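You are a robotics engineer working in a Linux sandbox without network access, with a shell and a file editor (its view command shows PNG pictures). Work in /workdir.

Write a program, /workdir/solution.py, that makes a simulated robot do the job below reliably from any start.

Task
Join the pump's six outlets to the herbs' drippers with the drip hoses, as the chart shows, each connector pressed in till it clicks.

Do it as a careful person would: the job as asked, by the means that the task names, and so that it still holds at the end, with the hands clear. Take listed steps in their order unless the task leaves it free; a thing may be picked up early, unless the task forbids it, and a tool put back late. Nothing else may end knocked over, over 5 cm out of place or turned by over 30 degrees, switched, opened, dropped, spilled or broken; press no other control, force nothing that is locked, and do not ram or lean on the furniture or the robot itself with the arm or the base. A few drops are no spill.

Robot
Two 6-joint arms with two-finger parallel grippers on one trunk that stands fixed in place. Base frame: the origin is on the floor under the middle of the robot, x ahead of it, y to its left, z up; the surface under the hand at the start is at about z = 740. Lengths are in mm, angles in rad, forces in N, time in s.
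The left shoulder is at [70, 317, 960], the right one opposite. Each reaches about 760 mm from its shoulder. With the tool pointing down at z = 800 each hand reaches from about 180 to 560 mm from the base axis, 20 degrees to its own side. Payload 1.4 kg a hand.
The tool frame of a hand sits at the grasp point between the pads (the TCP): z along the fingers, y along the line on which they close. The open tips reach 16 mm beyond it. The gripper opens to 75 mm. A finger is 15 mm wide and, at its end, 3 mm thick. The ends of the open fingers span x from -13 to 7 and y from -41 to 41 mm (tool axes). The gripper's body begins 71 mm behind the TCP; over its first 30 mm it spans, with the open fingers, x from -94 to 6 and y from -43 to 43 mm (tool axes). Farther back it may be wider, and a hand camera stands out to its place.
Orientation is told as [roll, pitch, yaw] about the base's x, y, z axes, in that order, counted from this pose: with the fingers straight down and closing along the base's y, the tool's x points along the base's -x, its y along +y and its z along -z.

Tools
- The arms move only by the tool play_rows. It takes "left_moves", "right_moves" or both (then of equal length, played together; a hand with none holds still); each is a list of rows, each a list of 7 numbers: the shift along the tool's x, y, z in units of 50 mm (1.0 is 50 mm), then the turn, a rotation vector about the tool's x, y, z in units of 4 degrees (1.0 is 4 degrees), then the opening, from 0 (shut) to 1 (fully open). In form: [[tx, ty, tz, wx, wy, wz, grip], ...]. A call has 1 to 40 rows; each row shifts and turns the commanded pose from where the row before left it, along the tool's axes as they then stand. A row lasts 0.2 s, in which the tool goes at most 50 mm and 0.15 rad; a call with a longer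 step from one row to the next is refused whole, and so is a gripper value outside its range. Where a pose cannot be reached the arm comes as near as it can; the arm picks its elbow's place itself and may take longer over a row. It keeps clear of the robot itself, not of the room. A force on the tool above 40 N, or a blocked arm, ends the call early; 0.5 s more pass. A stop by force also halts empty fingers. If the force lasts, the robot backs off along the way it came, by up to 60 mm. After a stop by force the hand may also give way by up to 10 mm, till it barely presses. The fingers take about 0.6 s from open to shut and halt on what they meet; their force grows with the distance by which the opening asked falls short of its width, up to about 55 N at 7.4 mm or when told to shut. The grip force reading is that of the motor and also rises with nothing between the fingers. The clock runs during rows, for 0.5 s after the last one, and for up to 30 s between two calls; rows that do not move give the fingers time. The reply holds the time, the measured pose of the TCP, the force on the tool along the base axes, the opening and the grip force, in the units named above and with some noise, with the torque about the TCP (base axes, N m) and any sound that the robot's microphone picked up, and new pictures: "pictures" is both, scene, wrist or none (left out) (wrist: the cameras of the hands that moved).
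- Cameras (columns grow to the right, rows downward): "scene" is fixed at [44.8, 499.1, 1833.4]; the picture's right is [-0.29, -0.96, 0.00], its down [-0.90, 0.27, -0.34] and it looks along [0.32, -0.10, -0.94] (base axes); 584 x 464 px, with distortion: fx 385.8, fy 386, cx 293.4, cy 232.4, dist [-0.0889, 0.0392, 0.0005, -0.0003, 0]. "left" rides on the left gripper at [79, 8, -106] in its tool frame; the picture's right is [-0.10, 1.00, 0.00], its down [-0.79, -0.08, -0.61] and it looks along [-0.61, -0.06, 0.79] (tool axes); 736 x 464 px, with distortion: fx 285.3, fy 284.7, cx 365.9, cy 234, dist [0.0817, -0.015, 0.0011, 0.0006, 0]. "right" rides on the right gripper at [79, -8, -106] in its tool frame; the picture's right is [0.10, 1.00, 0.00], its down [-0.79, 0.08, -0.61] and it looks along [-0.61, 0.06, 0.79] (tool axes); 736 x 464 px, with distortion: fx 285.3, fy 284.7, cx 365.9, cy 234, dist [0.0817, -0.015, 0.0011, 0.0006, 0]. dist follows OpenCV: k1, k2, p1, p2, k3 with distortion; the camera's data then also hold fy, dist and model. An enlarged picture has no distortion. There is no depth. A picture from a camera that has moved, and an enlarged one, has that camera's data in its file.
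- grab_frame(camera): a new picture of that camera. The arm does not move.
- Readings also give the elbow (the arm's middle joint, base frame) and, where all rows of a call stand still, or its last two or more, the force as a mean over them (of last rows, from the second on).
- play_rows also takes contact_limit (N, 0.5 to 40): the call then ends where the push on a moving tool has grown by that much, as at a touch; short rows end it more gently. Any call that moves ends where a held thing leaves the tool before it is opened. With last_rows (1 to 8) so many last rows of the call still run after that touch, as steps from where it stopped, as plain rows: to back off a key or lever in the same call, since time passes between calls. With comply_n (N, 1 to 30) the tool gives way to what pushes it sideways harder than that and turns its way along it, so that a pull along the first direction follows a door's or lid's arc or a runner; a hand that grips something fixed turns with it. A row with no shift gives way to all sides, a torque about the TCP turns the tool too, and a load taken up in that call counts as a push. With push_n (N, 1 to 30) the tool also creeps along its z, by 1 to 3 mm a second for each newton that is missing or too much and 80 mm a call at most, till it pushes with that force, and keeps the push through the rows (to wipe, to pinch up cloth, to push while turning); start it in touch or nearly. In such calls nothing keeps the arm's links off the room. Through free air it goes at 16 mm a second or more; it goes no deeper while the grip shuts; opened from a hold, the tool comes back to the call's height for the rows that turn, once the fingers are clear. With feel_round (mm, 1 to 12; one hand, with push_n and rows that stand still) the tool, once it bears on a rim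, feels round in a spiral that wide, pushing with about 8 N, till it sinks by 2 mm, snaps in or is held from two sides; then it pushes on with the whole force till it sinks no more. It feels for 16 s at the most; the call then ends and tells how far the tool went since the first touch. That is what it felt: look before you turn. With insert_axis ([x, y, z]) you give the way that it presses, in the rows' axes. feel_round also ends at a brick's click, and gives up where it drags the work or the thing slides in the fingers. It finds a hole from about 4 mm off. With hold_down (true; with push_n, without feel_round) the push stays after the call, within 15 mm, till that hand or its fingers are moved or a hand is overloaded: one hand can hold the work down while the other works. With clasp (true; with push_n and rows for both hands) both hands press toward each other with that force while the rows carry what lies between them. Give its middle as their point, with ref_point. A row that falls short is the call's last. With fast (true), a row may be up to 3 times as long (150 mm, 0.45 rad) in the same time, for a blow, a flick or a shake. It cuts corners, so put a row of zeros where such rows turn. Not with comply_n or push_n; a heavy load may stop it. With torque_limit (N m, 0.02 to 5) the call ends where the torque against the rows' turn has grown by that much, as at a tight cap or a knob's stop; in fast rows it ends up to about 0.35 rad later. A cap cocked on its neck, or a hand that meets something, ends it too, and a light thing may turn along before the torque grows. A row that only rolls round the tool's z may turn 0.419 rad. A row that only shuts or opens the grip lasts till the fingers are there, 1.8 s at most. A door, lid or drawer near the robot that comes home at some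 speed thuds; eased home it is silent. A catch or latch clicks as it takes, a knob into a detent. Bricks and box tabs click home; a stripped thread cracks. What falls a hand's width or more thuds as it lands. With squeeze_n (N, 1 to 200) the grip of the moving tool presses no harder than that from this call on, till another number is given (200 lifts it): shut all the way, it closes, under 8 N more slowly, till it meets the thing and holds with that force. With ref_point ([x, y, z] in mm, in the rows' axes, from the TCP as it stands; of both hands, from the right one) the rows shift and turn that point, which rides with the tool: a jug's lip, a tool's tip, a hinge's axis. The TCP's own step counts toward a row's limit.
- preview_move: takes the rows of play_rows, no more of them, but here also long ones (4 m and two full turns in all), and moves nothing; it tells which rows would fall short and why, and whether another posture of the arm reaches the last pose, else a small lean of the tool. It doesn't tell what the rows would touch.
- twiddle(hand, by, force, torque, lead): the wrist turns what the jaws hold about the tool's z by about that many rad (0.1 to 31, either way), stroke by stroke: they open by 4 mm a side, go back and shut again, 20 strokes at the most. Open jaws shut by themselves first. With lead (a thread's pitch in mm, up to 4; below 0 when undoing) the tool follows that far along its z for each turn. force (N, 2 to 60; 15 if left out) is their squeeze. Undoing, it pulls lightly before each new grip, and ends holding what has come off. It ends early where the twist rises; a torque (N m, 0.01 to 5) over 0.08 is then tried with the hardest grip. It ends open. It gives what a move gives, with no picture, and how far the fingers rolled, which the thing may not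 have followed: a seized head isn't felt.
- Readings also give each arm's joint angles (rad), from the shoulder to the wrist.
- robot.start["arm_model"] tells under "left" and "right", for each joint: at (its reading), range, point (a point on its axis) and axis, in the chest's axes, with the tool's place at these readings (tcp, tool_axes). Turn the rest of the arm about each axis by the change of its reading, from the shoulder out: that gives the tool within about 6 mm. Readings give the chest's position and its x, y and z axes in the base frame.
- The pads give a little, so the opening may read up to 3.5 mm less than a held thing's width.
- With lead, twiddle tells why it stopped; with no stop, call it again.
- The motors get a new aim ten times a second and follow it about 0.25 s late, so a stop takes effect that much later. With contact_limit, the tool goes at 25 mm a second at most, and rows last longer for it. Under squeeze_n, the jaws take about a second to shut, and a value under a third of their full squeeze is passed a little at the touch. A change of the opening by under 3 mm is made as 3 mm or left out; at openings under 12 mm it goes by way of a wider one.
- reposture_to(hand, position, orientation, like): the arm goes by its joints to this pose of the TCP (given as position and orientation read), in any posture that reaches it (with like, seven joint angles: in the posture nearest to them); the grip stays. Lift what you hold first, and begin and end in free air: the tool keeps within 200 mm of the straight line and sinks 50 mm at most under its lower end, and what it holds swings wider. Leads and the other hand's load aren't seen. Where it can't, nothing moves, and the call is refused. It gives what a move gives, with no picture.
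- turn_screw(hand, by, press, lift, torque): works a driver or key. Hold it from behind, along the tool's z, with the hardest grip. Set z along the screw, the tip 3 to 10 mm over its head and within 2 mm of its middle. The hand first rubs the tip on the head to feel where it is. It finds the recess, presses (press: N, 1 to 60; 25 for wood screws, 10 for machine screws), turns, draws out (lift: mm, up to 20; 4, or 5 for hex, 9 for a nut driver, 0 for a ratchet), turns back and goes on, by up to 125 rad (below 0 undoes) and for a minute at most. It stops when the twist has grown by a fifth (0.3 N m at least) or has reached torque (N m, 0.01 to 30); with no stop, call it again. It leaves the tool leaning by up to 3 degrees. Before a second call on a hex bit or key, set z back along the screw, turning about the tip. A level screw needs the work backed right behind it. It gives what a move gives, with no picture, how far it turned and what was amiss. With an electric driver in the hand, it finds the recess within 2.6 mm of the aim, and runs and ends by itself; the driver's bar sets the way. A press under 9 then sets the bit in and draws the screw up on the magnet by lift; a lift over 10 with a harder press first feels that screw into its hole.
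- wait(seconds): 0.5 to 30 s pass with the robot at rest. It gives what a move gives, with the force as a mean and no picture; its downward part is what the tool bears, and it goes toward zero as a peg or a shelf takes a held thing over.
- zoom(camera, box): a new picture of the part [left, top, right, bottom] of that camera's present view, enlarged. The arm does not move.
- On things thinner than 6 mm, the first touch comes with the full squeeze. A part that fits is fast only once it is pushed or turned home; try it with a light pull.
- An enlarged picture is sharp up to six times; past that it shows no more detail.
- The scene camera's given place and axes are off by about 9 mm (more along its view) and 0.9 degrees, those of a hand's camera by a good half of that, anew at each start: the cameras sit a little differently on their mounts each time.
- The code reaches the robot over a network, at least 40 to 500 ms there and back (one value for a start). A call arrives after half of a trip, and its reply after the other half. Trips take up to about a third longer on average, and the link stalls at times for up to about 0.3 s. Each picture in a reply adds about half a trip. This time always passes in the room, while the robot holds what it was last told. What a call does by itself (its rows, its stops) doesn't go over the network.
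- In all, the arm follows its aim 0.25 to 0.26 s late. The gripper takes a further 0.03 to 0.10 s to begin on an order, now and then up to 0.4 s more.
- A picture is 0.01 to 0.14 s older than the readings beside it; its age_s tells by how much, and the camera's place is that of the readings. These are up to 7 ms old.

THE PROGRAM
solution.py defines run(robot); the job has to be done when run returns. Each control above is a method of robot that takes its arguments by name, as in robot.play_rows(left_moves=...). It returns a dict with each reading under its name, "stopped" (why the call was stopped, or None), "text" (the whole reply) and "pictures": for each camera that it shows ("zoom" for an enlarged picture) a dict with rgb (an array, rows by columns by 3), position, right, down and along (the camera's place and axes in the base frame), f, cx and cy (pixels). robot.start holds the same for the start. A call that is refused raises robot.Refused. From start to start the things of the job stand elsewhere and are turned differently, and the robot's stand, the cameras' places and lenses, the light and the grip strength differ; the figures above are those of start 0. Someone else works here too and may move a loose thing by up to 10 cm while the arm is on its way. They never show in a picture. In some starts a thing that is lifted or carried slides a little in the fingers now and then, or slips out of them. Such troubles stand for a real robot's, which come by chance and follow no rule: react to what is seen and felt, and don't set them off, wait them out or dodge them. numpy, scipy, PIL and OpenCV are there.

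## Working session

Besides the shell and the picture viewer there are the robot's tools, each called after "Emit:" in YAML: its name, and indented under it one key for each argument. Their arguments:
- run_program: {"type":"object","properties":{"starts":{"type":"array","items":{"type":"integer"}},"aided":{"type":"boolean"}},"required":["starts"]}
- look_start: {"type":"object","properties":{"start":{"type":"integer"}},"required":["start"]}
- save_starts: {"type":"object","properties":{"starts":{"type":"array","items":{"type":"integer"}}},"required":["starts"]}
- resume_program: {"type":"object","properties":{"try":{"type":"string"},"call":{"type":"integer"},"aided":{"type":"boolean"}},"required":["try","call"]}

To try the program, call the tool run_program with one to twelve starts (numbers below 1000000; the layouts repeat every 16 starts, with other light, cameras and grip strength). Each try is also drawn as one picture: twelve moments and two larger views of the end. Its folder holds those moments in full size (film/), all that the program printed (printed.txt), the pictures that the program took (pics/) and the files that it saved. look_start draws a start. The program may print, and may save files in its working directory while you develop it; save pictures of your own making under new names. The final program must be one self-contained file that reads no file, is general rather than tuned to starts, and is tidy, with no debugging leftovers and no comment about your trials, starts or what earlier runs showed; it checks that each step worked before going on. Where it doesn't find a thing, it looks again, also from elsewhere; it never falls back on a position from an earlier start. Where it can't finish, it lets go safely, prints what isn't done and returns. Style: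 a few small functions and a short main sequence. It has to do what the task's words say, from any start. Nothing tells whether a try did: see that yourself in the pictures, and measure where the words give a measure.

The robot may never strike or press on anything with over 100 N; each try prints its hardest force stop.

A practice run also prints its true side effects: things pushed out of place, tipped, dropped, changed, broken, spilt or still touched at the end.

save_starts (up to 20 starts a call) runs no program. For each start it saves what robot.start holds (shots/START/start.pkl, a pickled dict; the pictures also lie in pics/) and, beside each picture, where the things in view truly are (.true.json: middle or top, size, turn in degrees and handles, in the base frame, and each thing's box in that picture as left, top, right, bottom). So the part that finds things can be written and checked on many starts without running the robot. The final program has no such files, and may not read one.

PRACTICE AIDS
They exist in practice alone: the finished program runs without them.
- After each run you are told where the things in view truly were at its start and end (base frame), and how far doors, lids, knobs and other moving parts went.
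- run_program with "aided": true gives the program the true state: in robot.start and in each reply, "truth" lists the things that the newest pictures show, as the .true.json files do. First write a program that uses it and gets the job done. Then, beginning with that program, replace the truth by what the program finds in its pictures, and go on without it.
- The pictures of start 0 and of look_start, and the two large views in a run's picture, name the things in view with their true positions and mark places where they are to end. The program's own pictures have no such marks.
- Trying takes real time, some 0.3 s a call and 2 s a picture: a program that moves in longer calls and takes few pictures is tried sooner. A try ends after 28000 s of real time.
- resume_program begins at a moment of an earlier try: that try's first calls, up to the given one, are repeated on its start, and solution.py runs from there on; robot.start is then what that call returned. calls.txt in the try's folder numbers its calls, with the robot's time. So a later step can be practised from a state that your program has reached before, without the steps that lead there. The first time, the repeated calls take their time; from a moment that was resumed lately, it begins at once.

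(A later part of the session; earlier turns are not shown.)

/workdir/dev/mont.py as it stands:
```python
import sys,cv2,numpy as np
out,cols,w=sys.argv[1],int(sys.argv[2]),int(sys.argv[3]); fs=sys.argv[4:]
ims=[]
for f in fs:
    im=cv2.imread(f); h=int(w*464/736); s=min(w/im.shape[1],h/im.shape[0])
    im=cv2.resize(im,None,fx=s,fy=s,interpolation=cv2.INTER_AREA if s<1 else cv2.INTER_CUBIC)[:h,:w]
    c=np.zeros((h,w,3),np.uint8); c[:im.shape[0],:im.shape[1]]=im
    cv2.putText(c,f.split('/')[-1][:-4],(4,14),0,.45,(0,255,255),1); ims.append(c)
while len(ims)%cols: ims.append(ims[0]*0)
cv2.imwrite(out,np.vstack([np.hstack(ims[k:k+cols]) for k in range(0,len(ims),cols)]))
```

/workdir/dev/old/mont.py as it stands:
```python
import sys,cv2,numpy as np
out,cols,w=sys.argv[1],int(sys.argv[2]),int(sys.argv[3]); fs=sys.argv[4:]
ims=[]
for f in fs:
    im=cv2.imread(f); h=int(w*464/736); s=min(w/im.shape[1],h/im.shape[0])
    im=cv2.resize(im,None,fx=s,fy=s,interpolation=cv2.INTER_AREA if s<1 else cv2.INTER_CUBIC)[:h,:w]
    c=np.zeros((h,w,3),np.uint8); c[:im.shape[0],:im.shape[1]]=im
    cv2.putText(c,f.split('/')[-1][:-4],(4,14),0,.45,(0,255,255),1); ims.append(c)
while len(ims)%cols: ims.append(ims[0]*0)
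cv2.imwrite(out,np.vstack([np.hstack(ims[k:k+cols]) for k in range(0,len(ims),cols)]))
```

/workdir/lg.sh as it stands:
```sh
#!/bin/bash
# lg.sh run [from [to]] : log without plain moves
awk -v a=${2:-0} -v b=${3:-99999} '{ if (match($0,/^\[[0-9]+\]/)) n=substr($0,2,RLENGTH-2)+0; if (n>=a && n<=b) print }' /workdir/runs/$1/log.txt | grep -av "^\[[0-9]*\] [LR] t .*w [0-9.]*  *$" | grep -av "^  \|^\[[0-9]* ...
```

Emit:
run_program:
  starts: [3,6,10,9]

```text
start 3: the program ran to its end; ended at 205 s after 170 calls; force stops 0; side effects: dp hose1 b is still touched; picture: runs/026_start3/film.png
truly, at the start (base frame, mm): drip hose middle [426.0, -112.0, 742.0]; hose connector middle [342.0, -157.0, 747.0], turned 104.0 degrees; hose connector middle [331.0, -118.0, 747.0], turned -72.0 degrees; drip hose middle [427.0, 619.0, 744.0]; hose connector middle [386.0, 705.0, 747.0], turned 11.0 degrees; hose connector middle [424.0, 715.0, 747.0], turned 15.0 degrees; drip hose middle [482.0, 613.0, 742.0]; hose connector middle [460.0, 706.0, 747.0], turned -2.0 degrees; hose connector middle [500.0, 706.0, 747.0], turned -177.0 degrees; drip hose middle [556.0, 624.0, 742.0]; hose connector middle [534.0, 716.0, 747.0], turned -1.0 degrees; hose connector middle [574.0, 717.0, 747.0], turned -176.0 degrees; drip hose middle [547.0, 64.0, 745.0]; hose connector middle [475.0, 3.0, 747.0], turned -60.0 degrees; hose connector middle [454.0, 37.0, 747.0], turned 123.0 degrees; drip hose middle [590.0, -178.0, 742.0]
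truly, at the end (base frame, mm): drip hose middle [470.0, 361.0, 916.0]; hose connector middle [418.0, 453.0, 835.0], turned -52.0 degrees; hose connector middle [464.0, 228.0, 916.0], turned 5.0 degrees; drip hose middle [427.0, 619.0, 744.0]; hose connector middle [386.0, 705.0, 747.0], turned 11.0 degrees; hose connector middle [424.0, 715.0, 747.0], turned 15.0 degrees; drip hose middle [482.0, 613.0, 742.0]; hose connector middle [460.0, 706.0, 747.0], turned -2.0 degrees; hose connector middle [500.0, 706.0, 747.0], turned -177.0 degrees; drip hose middle [556.0, 624.0, 742.0]; hose connector middle [534.0, 716.0, 747.0], turned -1.0 degrees; hose connector middle [574.0, 717.0, 747.0], turned -176.0 degrees; drip hose middle [547.0, 64.0, 745.0]; hose connector middle [475.0, 3.0, 747.0], turned -60.0 degrees; hose connector middle [454.0, 37.0, 747.0], turned 123.0 degrees; drip hose middle [590.0, -178.0, 742.0]
<run_path>.Trouble: the connector did not click

start 6: the program ran to its end; ended at 321 s after 216 calls; force stops 0; side effects: dp hose5 b is still touched; picture: runs/026_start6/film.png
truly, at the start (base frame, mm): drip hose middle [323.0, -15.0, 742.0]; hose connector middle [240.0, -62.0, 747.0], turned 105.0 degrees; hose connector middle [228.0, -24.0, 747.0], turned -70.0 degrees; drip hose middle [303.0, 720.0, 742.0]; hose connector middle [278.0, 812.0, 747.0], turned 1.0 degrees; hose connector middle [318.0, 814.0, 747.0], turned -174.0 degrees; drip hose middle [382.0, 723.0, 743.0]; hose connector middle [358.0, 815.0, 747.0], turned -1.0 degrees; hose connector middle [398.0, 817.0, 747.0], turned -168.0 degrees; drip hose middle [436.0, 726.0, 743.0]; hose connector middle [442.0, 821.0, 747.0], turned 163.0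 degrees; hose connector middle [480.0, 810.0, 747.0], turned 168.0 degrees; drip hose middle [460.0, 132.0, 742.0]; hose connector middle [379.0, 82.0, 747.0], turned 107.0 degrees; hose connector middle [365.0, 120.0, 747.0], turned -68.0 degrees; drip hose middle [412.0, -69.0, 742.0]
truly, at the end (base frame, mm): drip hose middle [321.0, -8.0, 743.0]; hose connector middle [241.0, -62.0, 747.0], turned 103.0 degrees; hose connector middle [228.0, -23.0, 747.0], turned -49.0 degrees; drip hose middle [303.0, 720.0, 742.0]; hose connector middle [278.0, 812.0, 747.0], turned 1.0 degrees; hose connector middle [318.0, 814.0, 747.0], turned -174.0 degrees; drip hose middle [382.0, 723.0, 743.0]; hose connector middle [358.0, 815.0, 747.0], turned -1.0 degrees; hose connector middle [398.0, 817.0, 747.0], turned -168.0 degrees; drip hose middle [436.0, 726.0, 743.0]; hose connector middle [442.0, 821.0, 747.0], turned 163.0 degrees; hose connector middle [480.0, 810.0, 747.0], turned 168.0 degrees; drip hose middle [375.0, 454.0, 890.0]; hose connector middle [327.0, 564.0, 833.0], turned -10.0 degrees; hose connector middle [362.0, 372.0, 950.0], turned 23.0 degrees; drip hose middle [578.0, 33.0, 745.0]
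<run_path>.Trouble: the connector did not click

start 10: the program ran to its end; ended at 287 s after 243 calls; force stops 0; side effects: dp hose5 b is still touched; dp hose5 is still touched; picture: runs/026_start10/film.png
truly, at the start (base frame, mm): drip hose middle [367.0, -82.0, 745.0]; hose connector middle [276.0, -115.0, 747.0], turned 93.0 degrees; hose connector middle [273.0, -75.0, 747.0], turned 95.0 degrees; drip hose middle [356.0, 638.0, 742.0]; hose connector middle [320.0, 727.0, 747.0], turned 8.0 degrees; hose connector middle [360.0, 734.0, 747.0], turned -167.0 degrees; drip hose middle [430.0, 661.0, 742.0]; hose connector middle [405.0, 753.0, 747.0], turned 1.0 degrees; hose connector middle [445.0, 755.0, 747.0], turned -174.0 degrees; drip hose middle [507.0, 677.0, 742.0]; hose connector middle [487.0, 771.0, 747.0], turned -2.0 degrees; hose connector middle [527.0, 771.0, 747.0], turned -177.0 degrees; drip hose middle [410.0, -57.0, 743.0]; hose connector middle [322.0, -18.0, 747.0], turned 50.0 degrees; hose connector middle [346.0, 14.0, 747.0], turned -125.0 degrees; drip hose middle [469.0, -134.0, 743.0]
truly, at the end (base frame, mm): drip hose middle [571.0, -44.0, 744.0]; hose connector middle [495.0, -99.0, 749.0], turned 53.0 degrees; hose connector middle [478.0, -64.0, 747.0], turned -66.0 degrees; drip hose middle [356.0, 638.0, 742.0]; hose connector middle [320.0, 727.0, 747.0], turned 8.0 degrees; hose connector middle [360.0, 734.0, 747.0], turned -167.0 degrees; drip hose middle [430.0, 661.0, 742.0]; hose connector middle [405.0, 753.0, 747.0], turned 1.0 degrees; hose connector middle [445.0, 755.0, 747.0], turned -174.0 degrees; drip hose middle [507.0, 677.0, 742.0]; hose connector middle [487.0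, 771.0, 747.0], turned -2.0 degrees; hose connector middle [527.0, 771.0, 747.0], turned -177.0 degrees; drip hose middle [430.0, 378.0, 920.0]; hose connector middle [389.0, 455.0, 833.0], turned -11.0 degrees; hose connector middle [430.0, 254.0, 933.0], turned 33.0 degrees; drip hose middle [572.0, -167.0, 743.0]
ValueError: not enough values to unpack (expected 4, got 3)

start 9: the program ran to its end; ended at 496 s after 306 calls; force stops 0; side effects: dp hose6 a is still touched; picture: runs/026_start9/film.png
truly, at the start (base frame, mm): drip hose middle [402.0, -16.0, 742.0]; hose connector middle [308.0, -35.0, 747.0], turned 87.0 degrees; hose connector middle [308.0, 5.0, 747.0], turned -88.0 degrees; drip hose middle [289.0, 717.0, 742.0]; hose connector middle [265.0, 809.0, 747.0], turned 0.0 degrees; hose connector middle [305.0, 811.0, 747.0], turned -175.0 degrees; drip hose middle [351.0, 725.0, 742.0]; hose connector middle [340.0, 820.0, 747.0], turned -8.0 degrees; hose connector middle [380.0, 816.0, 747.0], turned 177.0 degrees; drip hose middle [448.0, 715.0, 742.0]; hose connector middle [430.0, 809.0, 747.0], turned -3.0 degrees; hose connector middle [470.0, 808.0, 747.0], turned -179.0 degrees; drip hose middle [456.0, 39.0, 742.0]; hose connector middle [363.0, 61.0, 747.0], turned 63.0 degrees; hose connector middle [380.0, 97.0, 747.0], turned -113.0 degrees; drip hose middle [319.0, -90.0, 742.0]
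truly, at the end (base frame, mm): drip hose middle [556.0, -92.0, 743.0]; hose connector middle [475.0, -143.0, 748.0], turned 56.0 degrees; hose connector middle [456.0, -86.0, 747.0], turned 92.0 degrees; drip hose middle [289.0, 717.0, 742.0]; hose connector middle [265.0, 809.0, 747.0], turned 0.0 degrees; hose connector middle [305.0, 811.0, 747.0], turned -175.0 degrees; drip hose middle [351.0, 725.0, 742.0]; hose connector middle [340.0, 820.0, 747.0], turned -8.0 degrees; hose connector middle [380.0, 816.0, 747.0], turned 177.0 degrees; drip hose middle [448.0, 715.0, 742.0]; hose connector middle [430.0, 809.0, 747.0], turned -3.0 degrees; hose connector middle [470.0, 808.0, 747.0], turned -179.0 degrees; drip hose middle [563.0, -93.0, 747.0]; hose connector middle [473.0, -126.0, 749.0], turned 47.0 degrees; hose connector middle [467.0, -69.0, 748.0], turned 57.0 degrees; drip hose middle [342.0, 473.0, 859.0]
<run_path>.Trouble: the connector did not click
```

```bash
cd /workdir; for s in 3 6 9 10; do echo == $s; ./lg.sh 026_start$s | grep -a "poke\|socket\|held\|TROUBLE\|snap\|pop\|heard\|meeting" | cut -c1-170; done
```

```text
== 3
[52] meeting (70, 50, 150) 0.12902482645246116
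[63] held (([ 2.44, -0.16, 20.79]), ([ 0.32, -0.01, 0.95]))
[91] meeting (100, 40, 210) 0.11246637007435531
[95] held (([-0.01, -2.26, 25.07]), ([ 0.33, -0.01, 0.94])) 0.5285114883509916
[95] socket [416.67 446.09 816.12] [-1.01 -0.06 0.02] 0.8728383297741478
[97] held (([-2.31, -1.9 , 28.54]), ([ 0.4 , -0.01, 0.92])) 0.562531593968134
[97] socket [415.66 446.03 816.14] [0.39 1.87 0. ] 0.8556726997224776
[103] poke from [ 0.42 -0.02 1.26] [-0.6 -0.8 0.9]
[111] poke to [ 1.9 -1.78 -8.5 ] 15.162199552261994 depth 4.119759281183446 
[112] held (([-2.66, -1.68, 29.76]), ([0.43, 0.01, 0.9 ])) 0.5458057233918835
[112] socket [416.05 447.9 816.14] [-1.76 0.14 0.03] 0.5111185824590577
[169] TROUBLE the connector did not click join>plug_first_end>plug
== 6
[69] meeting (70, 40, 170) 0.18
[81] held (([ 2.46, -1.73, 19.4 ]), ([ 0.3 , -0. , 0.95]))
[105] meeting (100, 30, 190) 0.026770019308065985
[109] held (([ 4.34, -0.04, 20.16]), ([0.31, 0. , 0.95])) 0.6091952049142113
[109] socket [337.22 551.55 819.46] [-0.86 -0.22 -0.02] 0.9235477832890122
[111] held (([ 2.11, 0.22, 23.12]), ([ 0.32, -0.01, 0.95])) 0.525459731045038
[111] socket [336.36 551.34 819.45] [ 0.35 0.63 -0.01] 0.8120508756636715
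[112] poke from [-0.57 0.09 2.66] [-0.1 -1. 1.1]
[117] poke to [-0.82 -0.45 -3.33] 14.163929552891737 depth -0.7239624552687531 
[119] held (([ 2.55, 0.31, 23.02]), ([ 0.35, -0. , 0.94])) 0.4645559089826039
[119] socket [336.29 551.61 817.2 ] [-2.81 1.78 -0.14] 0.5363238570383971
[122] held (([ 0.65, 0.21, 26.7 ]), ([ 0.34, -0. , 0.94])) 0.5434067743128226
[122] socket [336.71 551.97 819.43] [0.92 0.23 0.02] 0.8710064341655718
[126] poke from [-0.2 0.3 1.24] [-1.8 -1.6 0. ]
[133] poke to [ 0.55 -0.01 -5.64] 12.89838170381047 depth 1.962384491933455 
[135] held (([-0.45, -0.15, 28.68]), ([ 0.35, -0.01, 0.94])) 0.5863373443011278
[135] socket [337.43 552.34 814.81] [-0.63 1.05 -0.06] 0.5476324238051232
[138] held (([-3.06, -0.75, 33.1 ]), ([0.35, 0. , 0.94])) 0.6291812013373123
[138] socket [336.71 551.97 819.43] [ 1.19 -0.5 0.05] 0.8868981543003567
[142] poke from [-0.27 -0.08 1.34] [-0.4 -0.7 -0.3]
[157] poke to [ -0.57 -0.76 -21.54] 13.74590805333846 depth 17.597592206622114 
[158] held (([-2.12, -0.43, 32.06]), ([0.38, 0.01, 0.93])) 0.6588635250135836
[158] socket [336.71 551.97 819.43] [-4.85 -3.63 0. ] 0.16455958710924437
[215] TROUBLE the connector did not click join>plug_first_end>plug
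== 9
[103] meeting (65, 40, 170) 0.18
[113] held (([ 1.13, -0.69, 19.56]), ([0.33, 0. , 0.95]))
[135] TROUBLE the pin was missed join>take_second_end>pick_pin
[160] meeting (65, 40, 170) 0.18
[169] held (([ 2.31, 0.2 , 19.08]), ([0.3 , 0. , 0.95]))
[193] meeting (100, 30, 190) 0.022249172256245665
[197] held (([ 1.79, 0.19, 21.35]), ([ 0.32, -0.01, 0.95])) 0.5437009185838446
[197] socket [318.28 565.45 821.79] [0.15 0.75 0.01] 0.8910970426039547
[199] held (([ 1.48, 0.19, 23.39]), ([ 0.31, -0.02, 0.95])) 0.5532767630653217
[199] socket [318.43 566.2 821.8 ] [-0.08 0.22 -0.01] 0.9145262985680871
[203] poke from [-0.49 0.19 1.76] [-1.1 -1. -0.7]
[208] poke to [ 0.5 -0.12 -3.64] 14.94793245904835 depth -0.599355993614711 
[210] held (([ 1.97, -0.02, 22.79]), ([ 0.31, -0.02, 0.95])) 0.48928410888862867
[210] socket [318.44 566.84 819.46] [-3.21 1.8 -0.24] 0.5932334052193704
[213] held (([ 0.35, 0.39, 25.69]), ([ 0.3 , -0.01, 0.95])) 0.5245377944133082
[213] socket [316.04 567.98 821.61] [ 2.37 -1.25 0.18] 0.9226735588029459
[219] poke from [0.01 0.39 2.06] [-1.5 -1.8 0. ]
[225] poke to [ 0.9 -0.34 -5.24] 12.429611822147242 depth 1.7459959129578038 
[227] held (([-0.11, -0.08, 26.27]), ([ 0.29, -0.02, 0.96])) 0.5738669424680286
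[227] socket [316.77 568.34 817.08] [-0.5 -0.52 -0.04] 0.49375160601875134
[230] held (([-1.83, 0.05, 29.52]), ([0.32, 0.01, 0.95])) 0.4802035099938107
[230] socket [316.04 567.98 821.61] [ 3.73 -2.74 0.29] 0.8837365836754368
[235] poke from [ 0.26 -0.04 1.3 ] [-0.5 -1.8 -0.1]
[242] poke to [ 0.4 -0.82 -8.21] 13.581270792942641 depth 4.3386814639519695 
[243] held (([-1.96, -0.18, 30.19]), ([ 0.31, -0. , 0.95])) 0.5734350852049777
[243] socket [316.04 567.98 821.61] [-5.98 -2.42 -0.44] 0.44552687173881267
[305] TROUBLE the connector did not click join>plug_first_end>plug
== 10
[97] meeting (60, 50, 170) 0.16
[110] held (([ 4.25, 0.45, 21.27]), ([0.31, 0.01, 0.95]))
[134] meeting (100, 40, 210) 0.12775229877836455
[138] held (([ 2.49, -1.2 , 23.19]), ([ 0.32, -0.02, 0.95])) 0.5066883455705807
[138] socket [390.54 453.38 820.35] [0.32 2.08 0.02] 0.85301463508236
[140] held (([ 1.06, -1.46, 25.27]), ([ 0.32, -0.02, 0.95])) 0.6098222287949868
[140] socket [390.87 455.46 820.38] [ 0.55 -0.94 0.04] 0.8783641605737549
[144] poke from [ 0.07 -0.16 1.32] [-2.2 -1.2 -1.4]
[149] poke to [ 1.06 -0.34 -4.44] 16.376956130396188 depth -0.17130220480857794 
[151] held (([ 1.53, -1.25, 24.7 ]), ([ 0.31, -0.02, 0.95])) 0.5753661483160949
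[151] socket [392.47 454.28 817.18] [ 2.21 -1.15 0.17] 0.6569104221709283
[154] held (([ 1.53, -1.43, 24.6 ]), ([ 0.32, -0.02, 0.95])) 0.569952537847171
[154] socket [393.53 453.55 820.58] [-1.35 -0.03 -0.1 ] 0.8549669603683656
[158] poke from [-0.25 -0.19 0.41] [0.2 0.6 0.9]
[167] poke to [ 0.63 -1.34 -11.19] 13.615559614190566 depth 7.317163656047788 
[168] held (([ 1.71, -1.51, 24.75]), ([ 0.37, -0.02, 0.93])) 0.4457541796321669
[168] socket [393.53 453.55 820.58] [-5.94 5.31 -0.46] 0.3043193122460461
[219] L t 259.5 2 cmd [394.8 454.6 842.1] err [ 4.2 -0.5 8.1] [-0.8 -1.1 0.3] F [ 1. -0.8 3.2] w 8.5 ['heard: snap']
[239] held (([ 2.76, 0.8 , 26.6 ]), ([0.31, 0. , 0.95]))
```

```bash
cd /workdir && grep -a "^\[[0-9]*\] L " runs/026_start3/log.txt | awk -F'[][]' '$2>=103 && $2<=143' | cut -c1-130 | sed 's/  */ /g'; ls runs/026_start3/pics/*.png | tail -12
```

```text
[103] L t 135.6 1 cmd [409.2 453.2 853.7] err [-0.4 -1.1 0.1] [0.3 0.2 0.1] F [-0.6 -0.8 0.9] w 13.0 
[104] L t 136.7 2 cmd [409.1 453.2 851.7] err [-0.8 -0.6 0.1] [0.2 0.5 0.1] F [-1.1 -0.5 0.5] w 13.0 
[105] L t 137.7 2 cmd [409.1 453.2 849.7] err [ 0. -1.1 0.4] [0.2 0.3 0.1] F [-1.4 -1.3 -0.4] w 13.0 
[106] L t 138.9 2 cmd [409. 453.2 847.7] err [-0.1 -1.2 0. ] [0.1 0.3 0.1] F [-2.2 -1.6 -1. ] w 13.0 
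[107] L t 140.0 2 cmd [409. 453.3 845.7] err [-0.2 -1.8 0.1] [-0.2 0.3 0. ] F [0.6 0.4 0.6] w 13.0 
[108] L t 141.0 2 cmd [409. 453.3 843.7] err [ 0.3 -1.8 1.6] [-0.2 0.2 0. ] F [-0.4 -0.3 4.6] w 13.0 
[109] L t 142.1 2 cmd [408.9 453.3 841.7] err [ 0.4 -1.8 3.4] [-0.4 -0.1 0.1] F [-1. -0.8 9.9] w 13.0 
[110] L t 143.2 2 cmd [408.9 453.3 839.7] err [ 0.8 -1.9 4.7] [-0.5 -0.2 0.1] F [-1.6 -0.2 10.6] w 13.0 
[111] L t 144.2 2 cmd [408.8 453.3 837.7] err [ 1.1 -2.5 6.2] [-0.4 -0.4 0.1] F [-2.3 -0.3 16.1] w 13.0 
[113] L t 145.6 2 cmd [408.8 453.3 835.7] err [ 1.2 -2. 7.6] [-0.5 -0.4 0.2] F [-4.9 -2.1 19.4] w 13.0 
[114] L t 146.7 2 cmd [408.8 453.3 833.7] err [ 1.3 -2.2 9.3] [-0.6 -0.4 0.2] F [-4. 0. 20.] w 13.0 
[115] L t 147.7 2 cmd [408.7 453.3 831.7] err [ 1.2 -2.6 10.7] [-0.7 -0.6 0.3] F [-4.9 -1.2 23.8] w 13.0 
[116] L t 149.0 3 cmd [408.9 453.3 840.4] err [ 2.1 -2.6 3.8] [-0.8 -0.2 0.3] F [-2.1 -1.1 6.5] w 13.0 
[117] L t 149.9 1 cmd [408.9 453.3 842.1] err [ 2. -2.2 2.6] [-0.6 -0.2 0.2] F [-3. -2.3 4.8] w 13.0 
[118] L t 151.2 2 cmd [408.9 453.3 842.1] err [ 2.1 -2.3 2.6] [-0.6 -0.2 -0.2] F [-1.2 -0.6 1.4] w 22.1 
[119] L t 152.4 3 cmd [423.4 447.5 861.2] err [ 0.9 -1.1 0.6] [-0.3 -0.2 -0.3] F [-3.4 -0.7 -0.3] w 22.1 
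[121] L t 154.7 2 cmd [423.4 447.5 861.2] err [ 0.6 -1.6 0.4] [-0.1 -0.1 -0.3] F [ 0.3 -0.3 -0.1] w 13.0 
[122] L t 155.7 2 cmd [423.3 447.6 859.2] err [ 0.2 -2.1 1.7] [-0.1 -0.1 -0.3] F [-0.4 0.3 1.2] w 13.0 
[123] L t 156.8 2 cmd [423.3 447.6 857.2] err [-0.7 -1.7 2.1] [-0.1 0. -0.2] F [-0.9 0.7 0.2] w 13.0 
[124] L t 157.9 2 cmd [423.3 447.6 855.2] err [-0.4 -1.9 1.6] [-0.1 0. -0.3] F [-0.3 -0.3 -0.5] w 13.0 
[125] L t 158.9 2 cmd [423.2 447.6 853.2] err [-0.3 -2.3 1.3] [-0.1 -0. -0.3] F [0.8 0.1 0.5] w 13.0 
[126] L t 160.1 2 cmd [423.2 447.6 851.2] err [ 0.5 -2.2 1.4] [-0.1 -0.1 -0.4] F [-1.2 -0.5 0.6] w 13.0 
[127] L t 161.1 2 cmd [423.1 447.6 849.2] err [ 1.1 -2. 1.7] [-0.1 -0.1 -0.4] F [0.5 0.3 1. ] w 13.0 
[128] L t 162.2 2 cmd [423.1 447.6 847.2] err [ 0.8 -2.2 2.1] [-0. -0.1 -0.4] F [0.5 0.5 1.3] w 13.0 
[129] L t 163.2 2 cmd [423.1 447.6 845.2] err [ 0.3 -1.3 3.2] [-0.1 -0.1 -0.3] F [-0.5 -0.7 0.9] w 13.0 
[130] L t 164.3 2 cmd [423. 447.6 843.2] err [ 0.6 -1.9 3.2] [-0.1 0. -0.3] F [-2.5 -1.3 2. ] w 13.0 
[131] L t 165.4 2 cmd [423. 447.6 841.2] err [ 0.1 -1.9 4.6] [-0.1 0. -0.3] F [0. 0.8 8.1] w 13.0 
[132] L t 166.5 2 cmd [422.9 447.7 839.2] err [-0. -1.9 6. ] [-0.1 0.1 -0.3] F [-4.2 -1.2 10.7] w 13.0 
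[133] L t 167.6 2 cmd [422.9 447.7 837.2] err [-1.1 -1.5 4.7] [-0. 0.4 -0.1] F [-1.4 -0.1 7.3] w 13.0 
[134] L t 168.6 2 cmd [422.9 447.7 835.2] err [-1.3 -1.1 6.1] [-0. 0.4 -0.1] F [-1.6 0.2 8.6] w 13.0 
[135] L t 169.7 2 cmd [422.8 447.7 833.2] err [-1. -1.5 6.8] [-0. 0.4 -0.1] F [-1.5 -0.1 12.4] w 13.0 
[136] L t 170.8 2 cmd [422.8 447.7 831.2] err [-0.9 -2. 8. ] [-0. 0.4 -0.1] F [-2.2 0.2 15.7] w 13.0 
[137] L t 171.8 2 cmd [422.8 447.7 829.2] err [-1.2 -1.1 9.2] [-0.1 0.4 0. ] F [-4.7 -2. 16. ] w 13.0 
[138] L t 172.9 2 cmd [422.7 447.7 827.2] err [-1.4 -1. 10.5] [-0.1 0.4 0.2] F [-4.8 -1.6 21.9] w 13.0 
[139] L t 174.0 2 cmd [422.7 447.7 825.2] err [-0.8 -1.8 12.3] [-0.2 0.2 0.2] F [-5.1 -0.3 23.6] w 12.7 
[140] L t 175.1 2 cmd [422.6 447.7 823.2] err [-1.3 -1.6 13.8] [-0.2 0.1 0.3] F [-4.8 -0.9 27.2] w 12.7 
[141] L t 176.1 2 cmd [422.6 447.7 821.2] err [-1.9 -1.6 13.7] [-0.3 0.3 0.3] F [-6. -1.4 26.8] w 12.7 
[142] L t 177.2 2 cmd [422.6 447.7 819.2] err [-2.2 -2. 13.6] [-0.5 0.5 0.4] F [-6.2 -0.3 26.6] w 13.0 
[143] L t 178.3 2 cmd [422.5 447.8 817.2] err [-2.5 -2.2 14.7] [-0.5 0.5 0.4] F [-6.9 -1.2 30.6] w 13.0 
runs/026_start3/pics/107_zoom.png
runs/026_start3/pics/110_zoom.png
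runs/026_start3/pics/112_zoom.png
runs/026_start3/pics/115_zoom.png
runs/026_start3/pics/117_zoom.png
runs/026_start3/pics/134_zoom.png
runs/026_start3/pics/143_zoom.png
runs/026_start3/pics/170_zoom.png
runs/026_start3/pics/175_zoom.png
runs/026_start3/pics/192_zoom.png
runs/026_start3/pics/197_zoom.png
runs/026_start3/pics/198_zoom.png
```

```bash
cd /workdir && python3 dev/mont.py tmp/m.jpg 4 480 $(for s in 3 6 9; do ls runs/026_start$s/pics/*.png | tail -7 | sed -n '1p;2p;3p;6p'; done)
```

```text
(no output)
```

View /workdir/tmp/m.jpg

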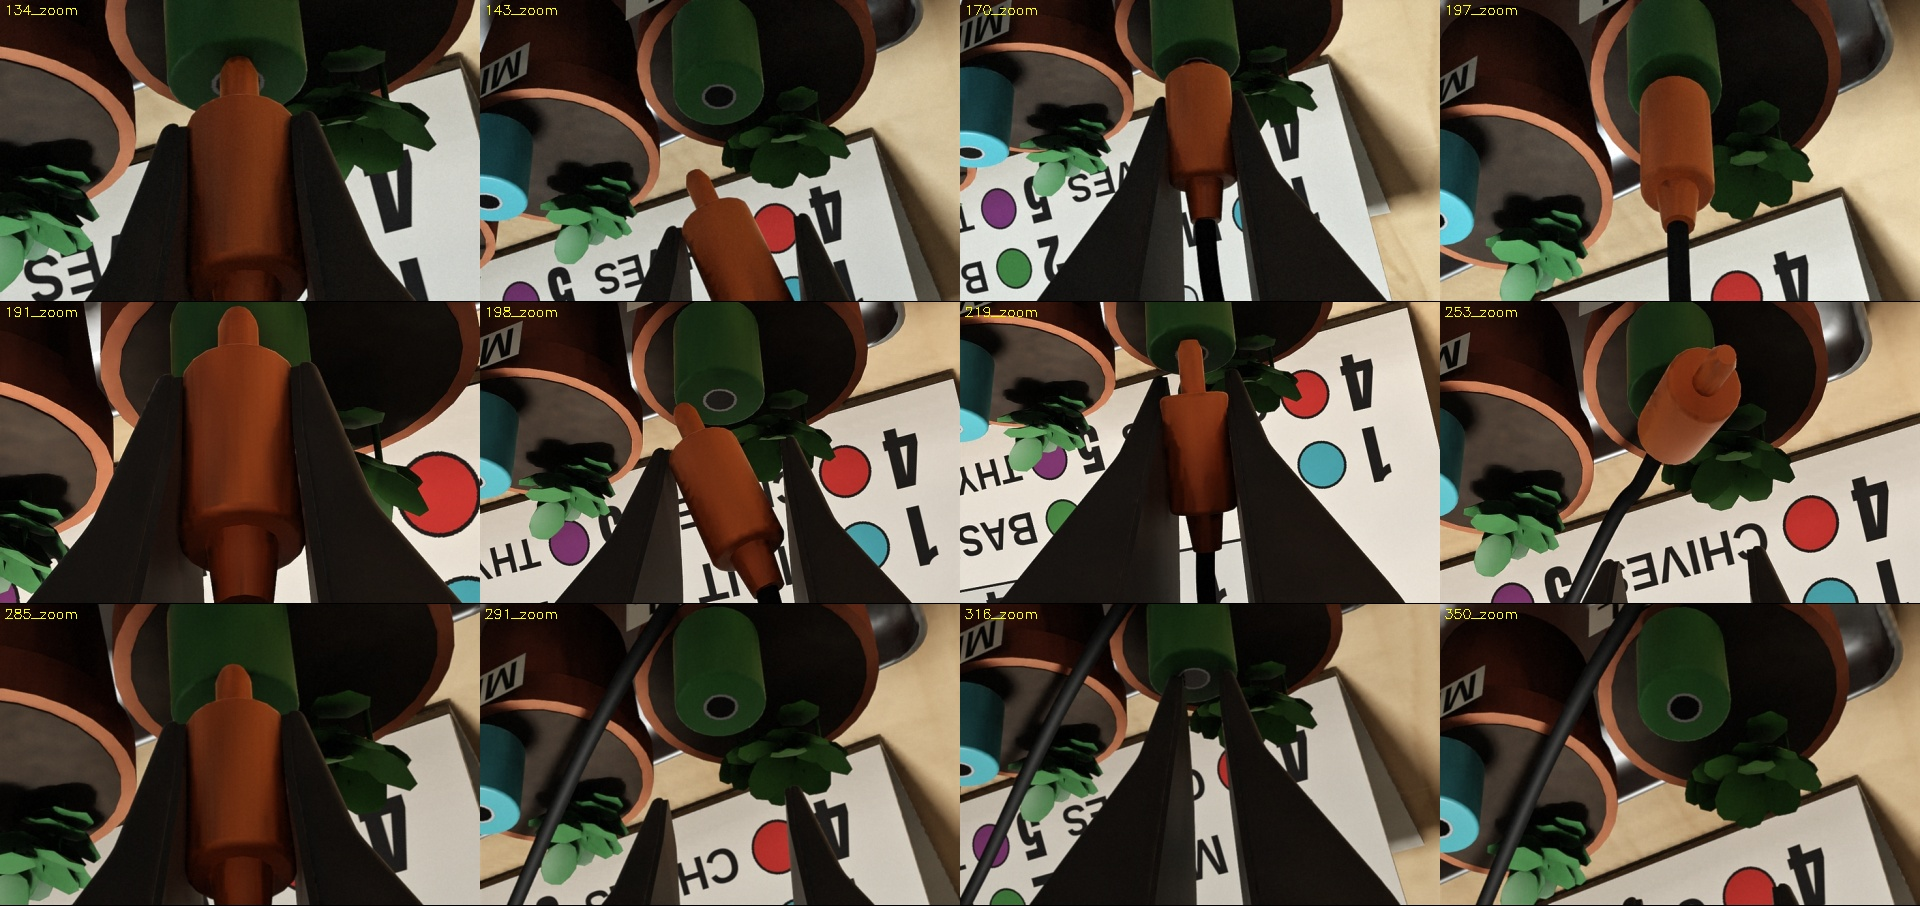

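```bash
cd /workdir && cat > fl.sh <<'EOF'
#!/bin/bash
# fl.sh run hand from to : compact cmd z, reading, force, width
grep -a "^\[[0-9]*\] $2 " /workdir/runs/$1/log.txt | awk -F'[][]' -v a=$3 -v b=$4 '$2>=a && $2<=b {split($4,c," "); split($6,e," "); split($10,f," "); printf "%d: c%.0f p(%.1f %.1f %.1f) F(%.0f %.0f %.0f)%s%s\n",$2,c[3],c[1]+e[1],c[2]+e[2],c[3]+e[3],f[1],f[2],f[3],$11,$12}' | sed 's/  */ /g' | paste - - -
EOF
chmod +x fl.sh; ./fl.sh 026_start3 L 144 170; ./fl.sh 026_start10 L 158 224;  python3 dev/mont.py tmp/m.jpg 4 480 runs/026_start3/pics/{175,192}_zoom.png $(ls runs/026_start10/pics/*.png | tail -12 | head -10)
```

```text
145: c829 p(421.9 446.1 837.2) F(-6 -1 14) w 13.0 	146: c833 p(421.4 446.7 838.1) F(-3 -1 5) w 13.0 	147: c833 p(421.5 447.6 836.7) F(-2 0 0) w 21.8 
148: c861 p(423.7 446.0 862.5) F(0 -0 -1) w 21.8 	150: c861 p(423.8 446.3 862.8) F(-1 -0 -0) w 7.8 	151: c859 p(424.0 445.6 862.5) F(-1 0 -1) w 7.8 
152: c857 p(424.2 445.8 861.0) F(-1 -1 1) w 7.8 	153: c855 p(424.2 445.8 860.5) F(0 -0 6) w 7.8 	154: c853 p(424.1 446.0 860.2) F(0 -1 9) w 7.8 
155: c851 p(424.3 446.3 859.6) F(-2 -0 14) w 7.8 	156: c849 p(424.6 446.1 859.1) F(-2 -1 17) w 7.8 	157: c847 p(424.5 446.6 858.5) F(-3 -1 18) w 7.8 
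158: c845 p(424.8 446.0 857.7) F(-3 -1 22) w 7.8 	159: c843 p(424.9 445.8 857.4) F(-6 -2 25) w 7.8 	160: c841 p(424.1 445.5 855.1) F(-6 -1 26) w 7.8 
161: c839 p(424.1 445.1 853.5) F(-8 -1 26) w 7.8 	162: c837 p(423.8 444.8 853.0) F(-7 -0 29) w 7.8 	163: c835 p(423.3 444.5 852.1) F(-9 -1 32) w 7.8 
165: c847 p(425.4 445.3 858.4) F(-4 -2 16) w 7.8 	166: c853 p(425.3 445.4 860.1) F(-3 -0 5) w 7.8 	167: c853 p(424.7 446.1 858.3) F(-1 -1 0) w 21.8 
168: c891 p(425.8 445.4 894.6) F(-1 0 -1) w 21.8 		
158: c855 p(386.3 456.1 854.4) F(0 1 1) w 13.0 	159: c853 p(386.7 456.0 853.6) F(-1 0 1) w 13.0 	160: c851 p(387.0 456.1 851.1) F(-0 -0 0) w 13.0 
161: c849 p(387.4 455.9 849.7) F(-2 -1 1) w 13.0 	162: c847 p(387.2 456.1 848.4) F(-2 -2 2) w 13.0 	163: c845 p(387.1 455.4 847.3) F(-1 -1 4) w 13.0 
164: c843 p(386.7 455.4 845.4) F(0 -0 3) w 13.0 	165: c841 p(387.3 455.4 844.7) F(-4 -1 7) w 13.0 	166: c839 p(387.0 455.4 843.9) F(-3 -1 12) w 13.0 
167: c837 p(387.2 455.0 842.8) F(-3 -1 14) w 13.0 	169: c835 p(387.2 455.3 841.9) F(-5 -3 17) w 13.0 	170: c833 p(387.1 455.0 840.7) F(-4 -2 20) w 13.0 
171: c831 p(386.8 455.5 840.0) F(-6 -2 23) w 13.0 	172: c839 p(387.7 455.3 841.9) F(-1 0 6) w 13.0 	173: c841 p(387.6 455.6 842.2) F(1 2 4) w 13.0 
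174: c841 p(387.8 456.3 842.2) F(-2 -1 0) w 21.9 	175: c864 p(393.5 452.9 864.1) F(0 1 -1) w 21.9 	177: c864 p(394.4 453.4 865.2) F(0 -1 -0) w 7.8 
178: c862 p(394.6 453.5 864.4) F(0 -1 1) w 7.8 	179: c860 p(395.4 454.2 862.6) F(0 -0 3) w 7.8 	180: c858 p(395.6 453.4 861.2) F(0 -0 2) w 7.8 
181: c856 p(396.2 453.8 859.4) F(1 1 1) w 7.8 	182: c854 p(396.3 453.7 858.3) F(1 -0 2) w 7.8 	183: c852 p(396.8 453.4 856.3) F(-2 -2 2) w 7.8 
184: c850 p(397.4 453.2 854.8) F(2 0 1) w 7.8 	185: c848 p(398.2 453.2 852.5) F(2 -0 2) w 7.8 	186: c846 p(398.8 453.3 850.6) F(-0 -1 2) w 7.8 
187: c844 p(399.3 453.4 849.0) F(0 -0 2) w 7.8 	188: c842 p(399.6 453.3 847.8) F(1 -1 1) w 7.8 	189: c840 p(400.2 453.2 846.4) F(0 -0 3) w 7.8 
190: c838 p(400.9 452.9 844.5) F(1 0 3) w 7.8 	191: c836 p(401.4 452.9 842.9) F(1 0 3) w 7.8 	192: c834 p(402.2 452.9 840.6) F(0 -1 3) w 7.8 
193: c832 p(402.4 452.5 839.0) F(2 -1 4) w 7.8 	194: c830 p(403.2 452.6 836.7) F(0 -1 4) w 7.8 	195: c828 p(403.4 452.5 835.5) F(0 -1 4) w 8.0 
196: c826 p(403.9 452.5 834.3) F(2 -2 4) w 8.0 	197: c824 p(404.0 452.6 832.9) F(1 -2 5) w 8.0 	198: c822 p(405.0 452.7 830.5) F(0 -2 4) w 8.0 
199: c820 p(405.7 452.7 828.7) F(1 -2 6) w 8.2 	200: c818 p(406.2 452.4 827.7) F(1 -1 10) w 8.2 	201: c816 p(406.1 452.6 827.2) F(-2 -3 12) w 8.2 
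202: c814 p(405.9 452.5 826.6) F(-2 -3 18) w 8.0 	204: c821 p(406.2 452.2 828.3) F(1 -1 4) w 8.2 	205: c821 p(400.1 454.2 826.0) F(0 -1 1) w 22.1 
206: c864 p(393.3 454.6 867.6) F(1 1 -1) w 22.1 	208: c864 p(393.7 454.9 868.0) F(1 1 1) w 8.3 	209: c862 p(393.9 455.7 867.3) F(0 0 2) w 8.3 
210: c860 p(394.2 455.8 866.5) F(0 -1 3) w 8.3 	211: c858 p(395.3 455.1 866.1) F(-0 -1 4) w 8.3 	212: c856 p(395.9 455.4 865.0) F(-0 -1 9) w 8.3 
213: c854 p(396.6 454.6 864.4) F(-3 -1 13) w 8.3 	214: c852 p(396.7 454.6 863.6) F(-3 -0 19) w 8.3 	215: c850 p(396.8 454.3 863.1) F(-6 -1 22) w 8.5 
216: c848 p(396.5 454.2 862.2) F(-4 -2 26) w 8.5 	217: c846 p(396.1 453.9 859.9) F(-5 -2 25) w 8.5 	218: c844 p(395.6 453.8 858.9) F(-5 -1 28) w 8.5 
219: c842 p(399.0 454.1 850.2) F(1 -1 3) w 8.5 'heard: snap'	221: c842 p(396.7 454.9 848.6) F(-2 -0 1) w 21.4 	222: c894 p(391.9 455.3 897.6) F(0 -1 -1) w 21.4 
224: c1010 p(392.1 456.4 1013.6) F(-2 -1 -2) w 21.4 		
```

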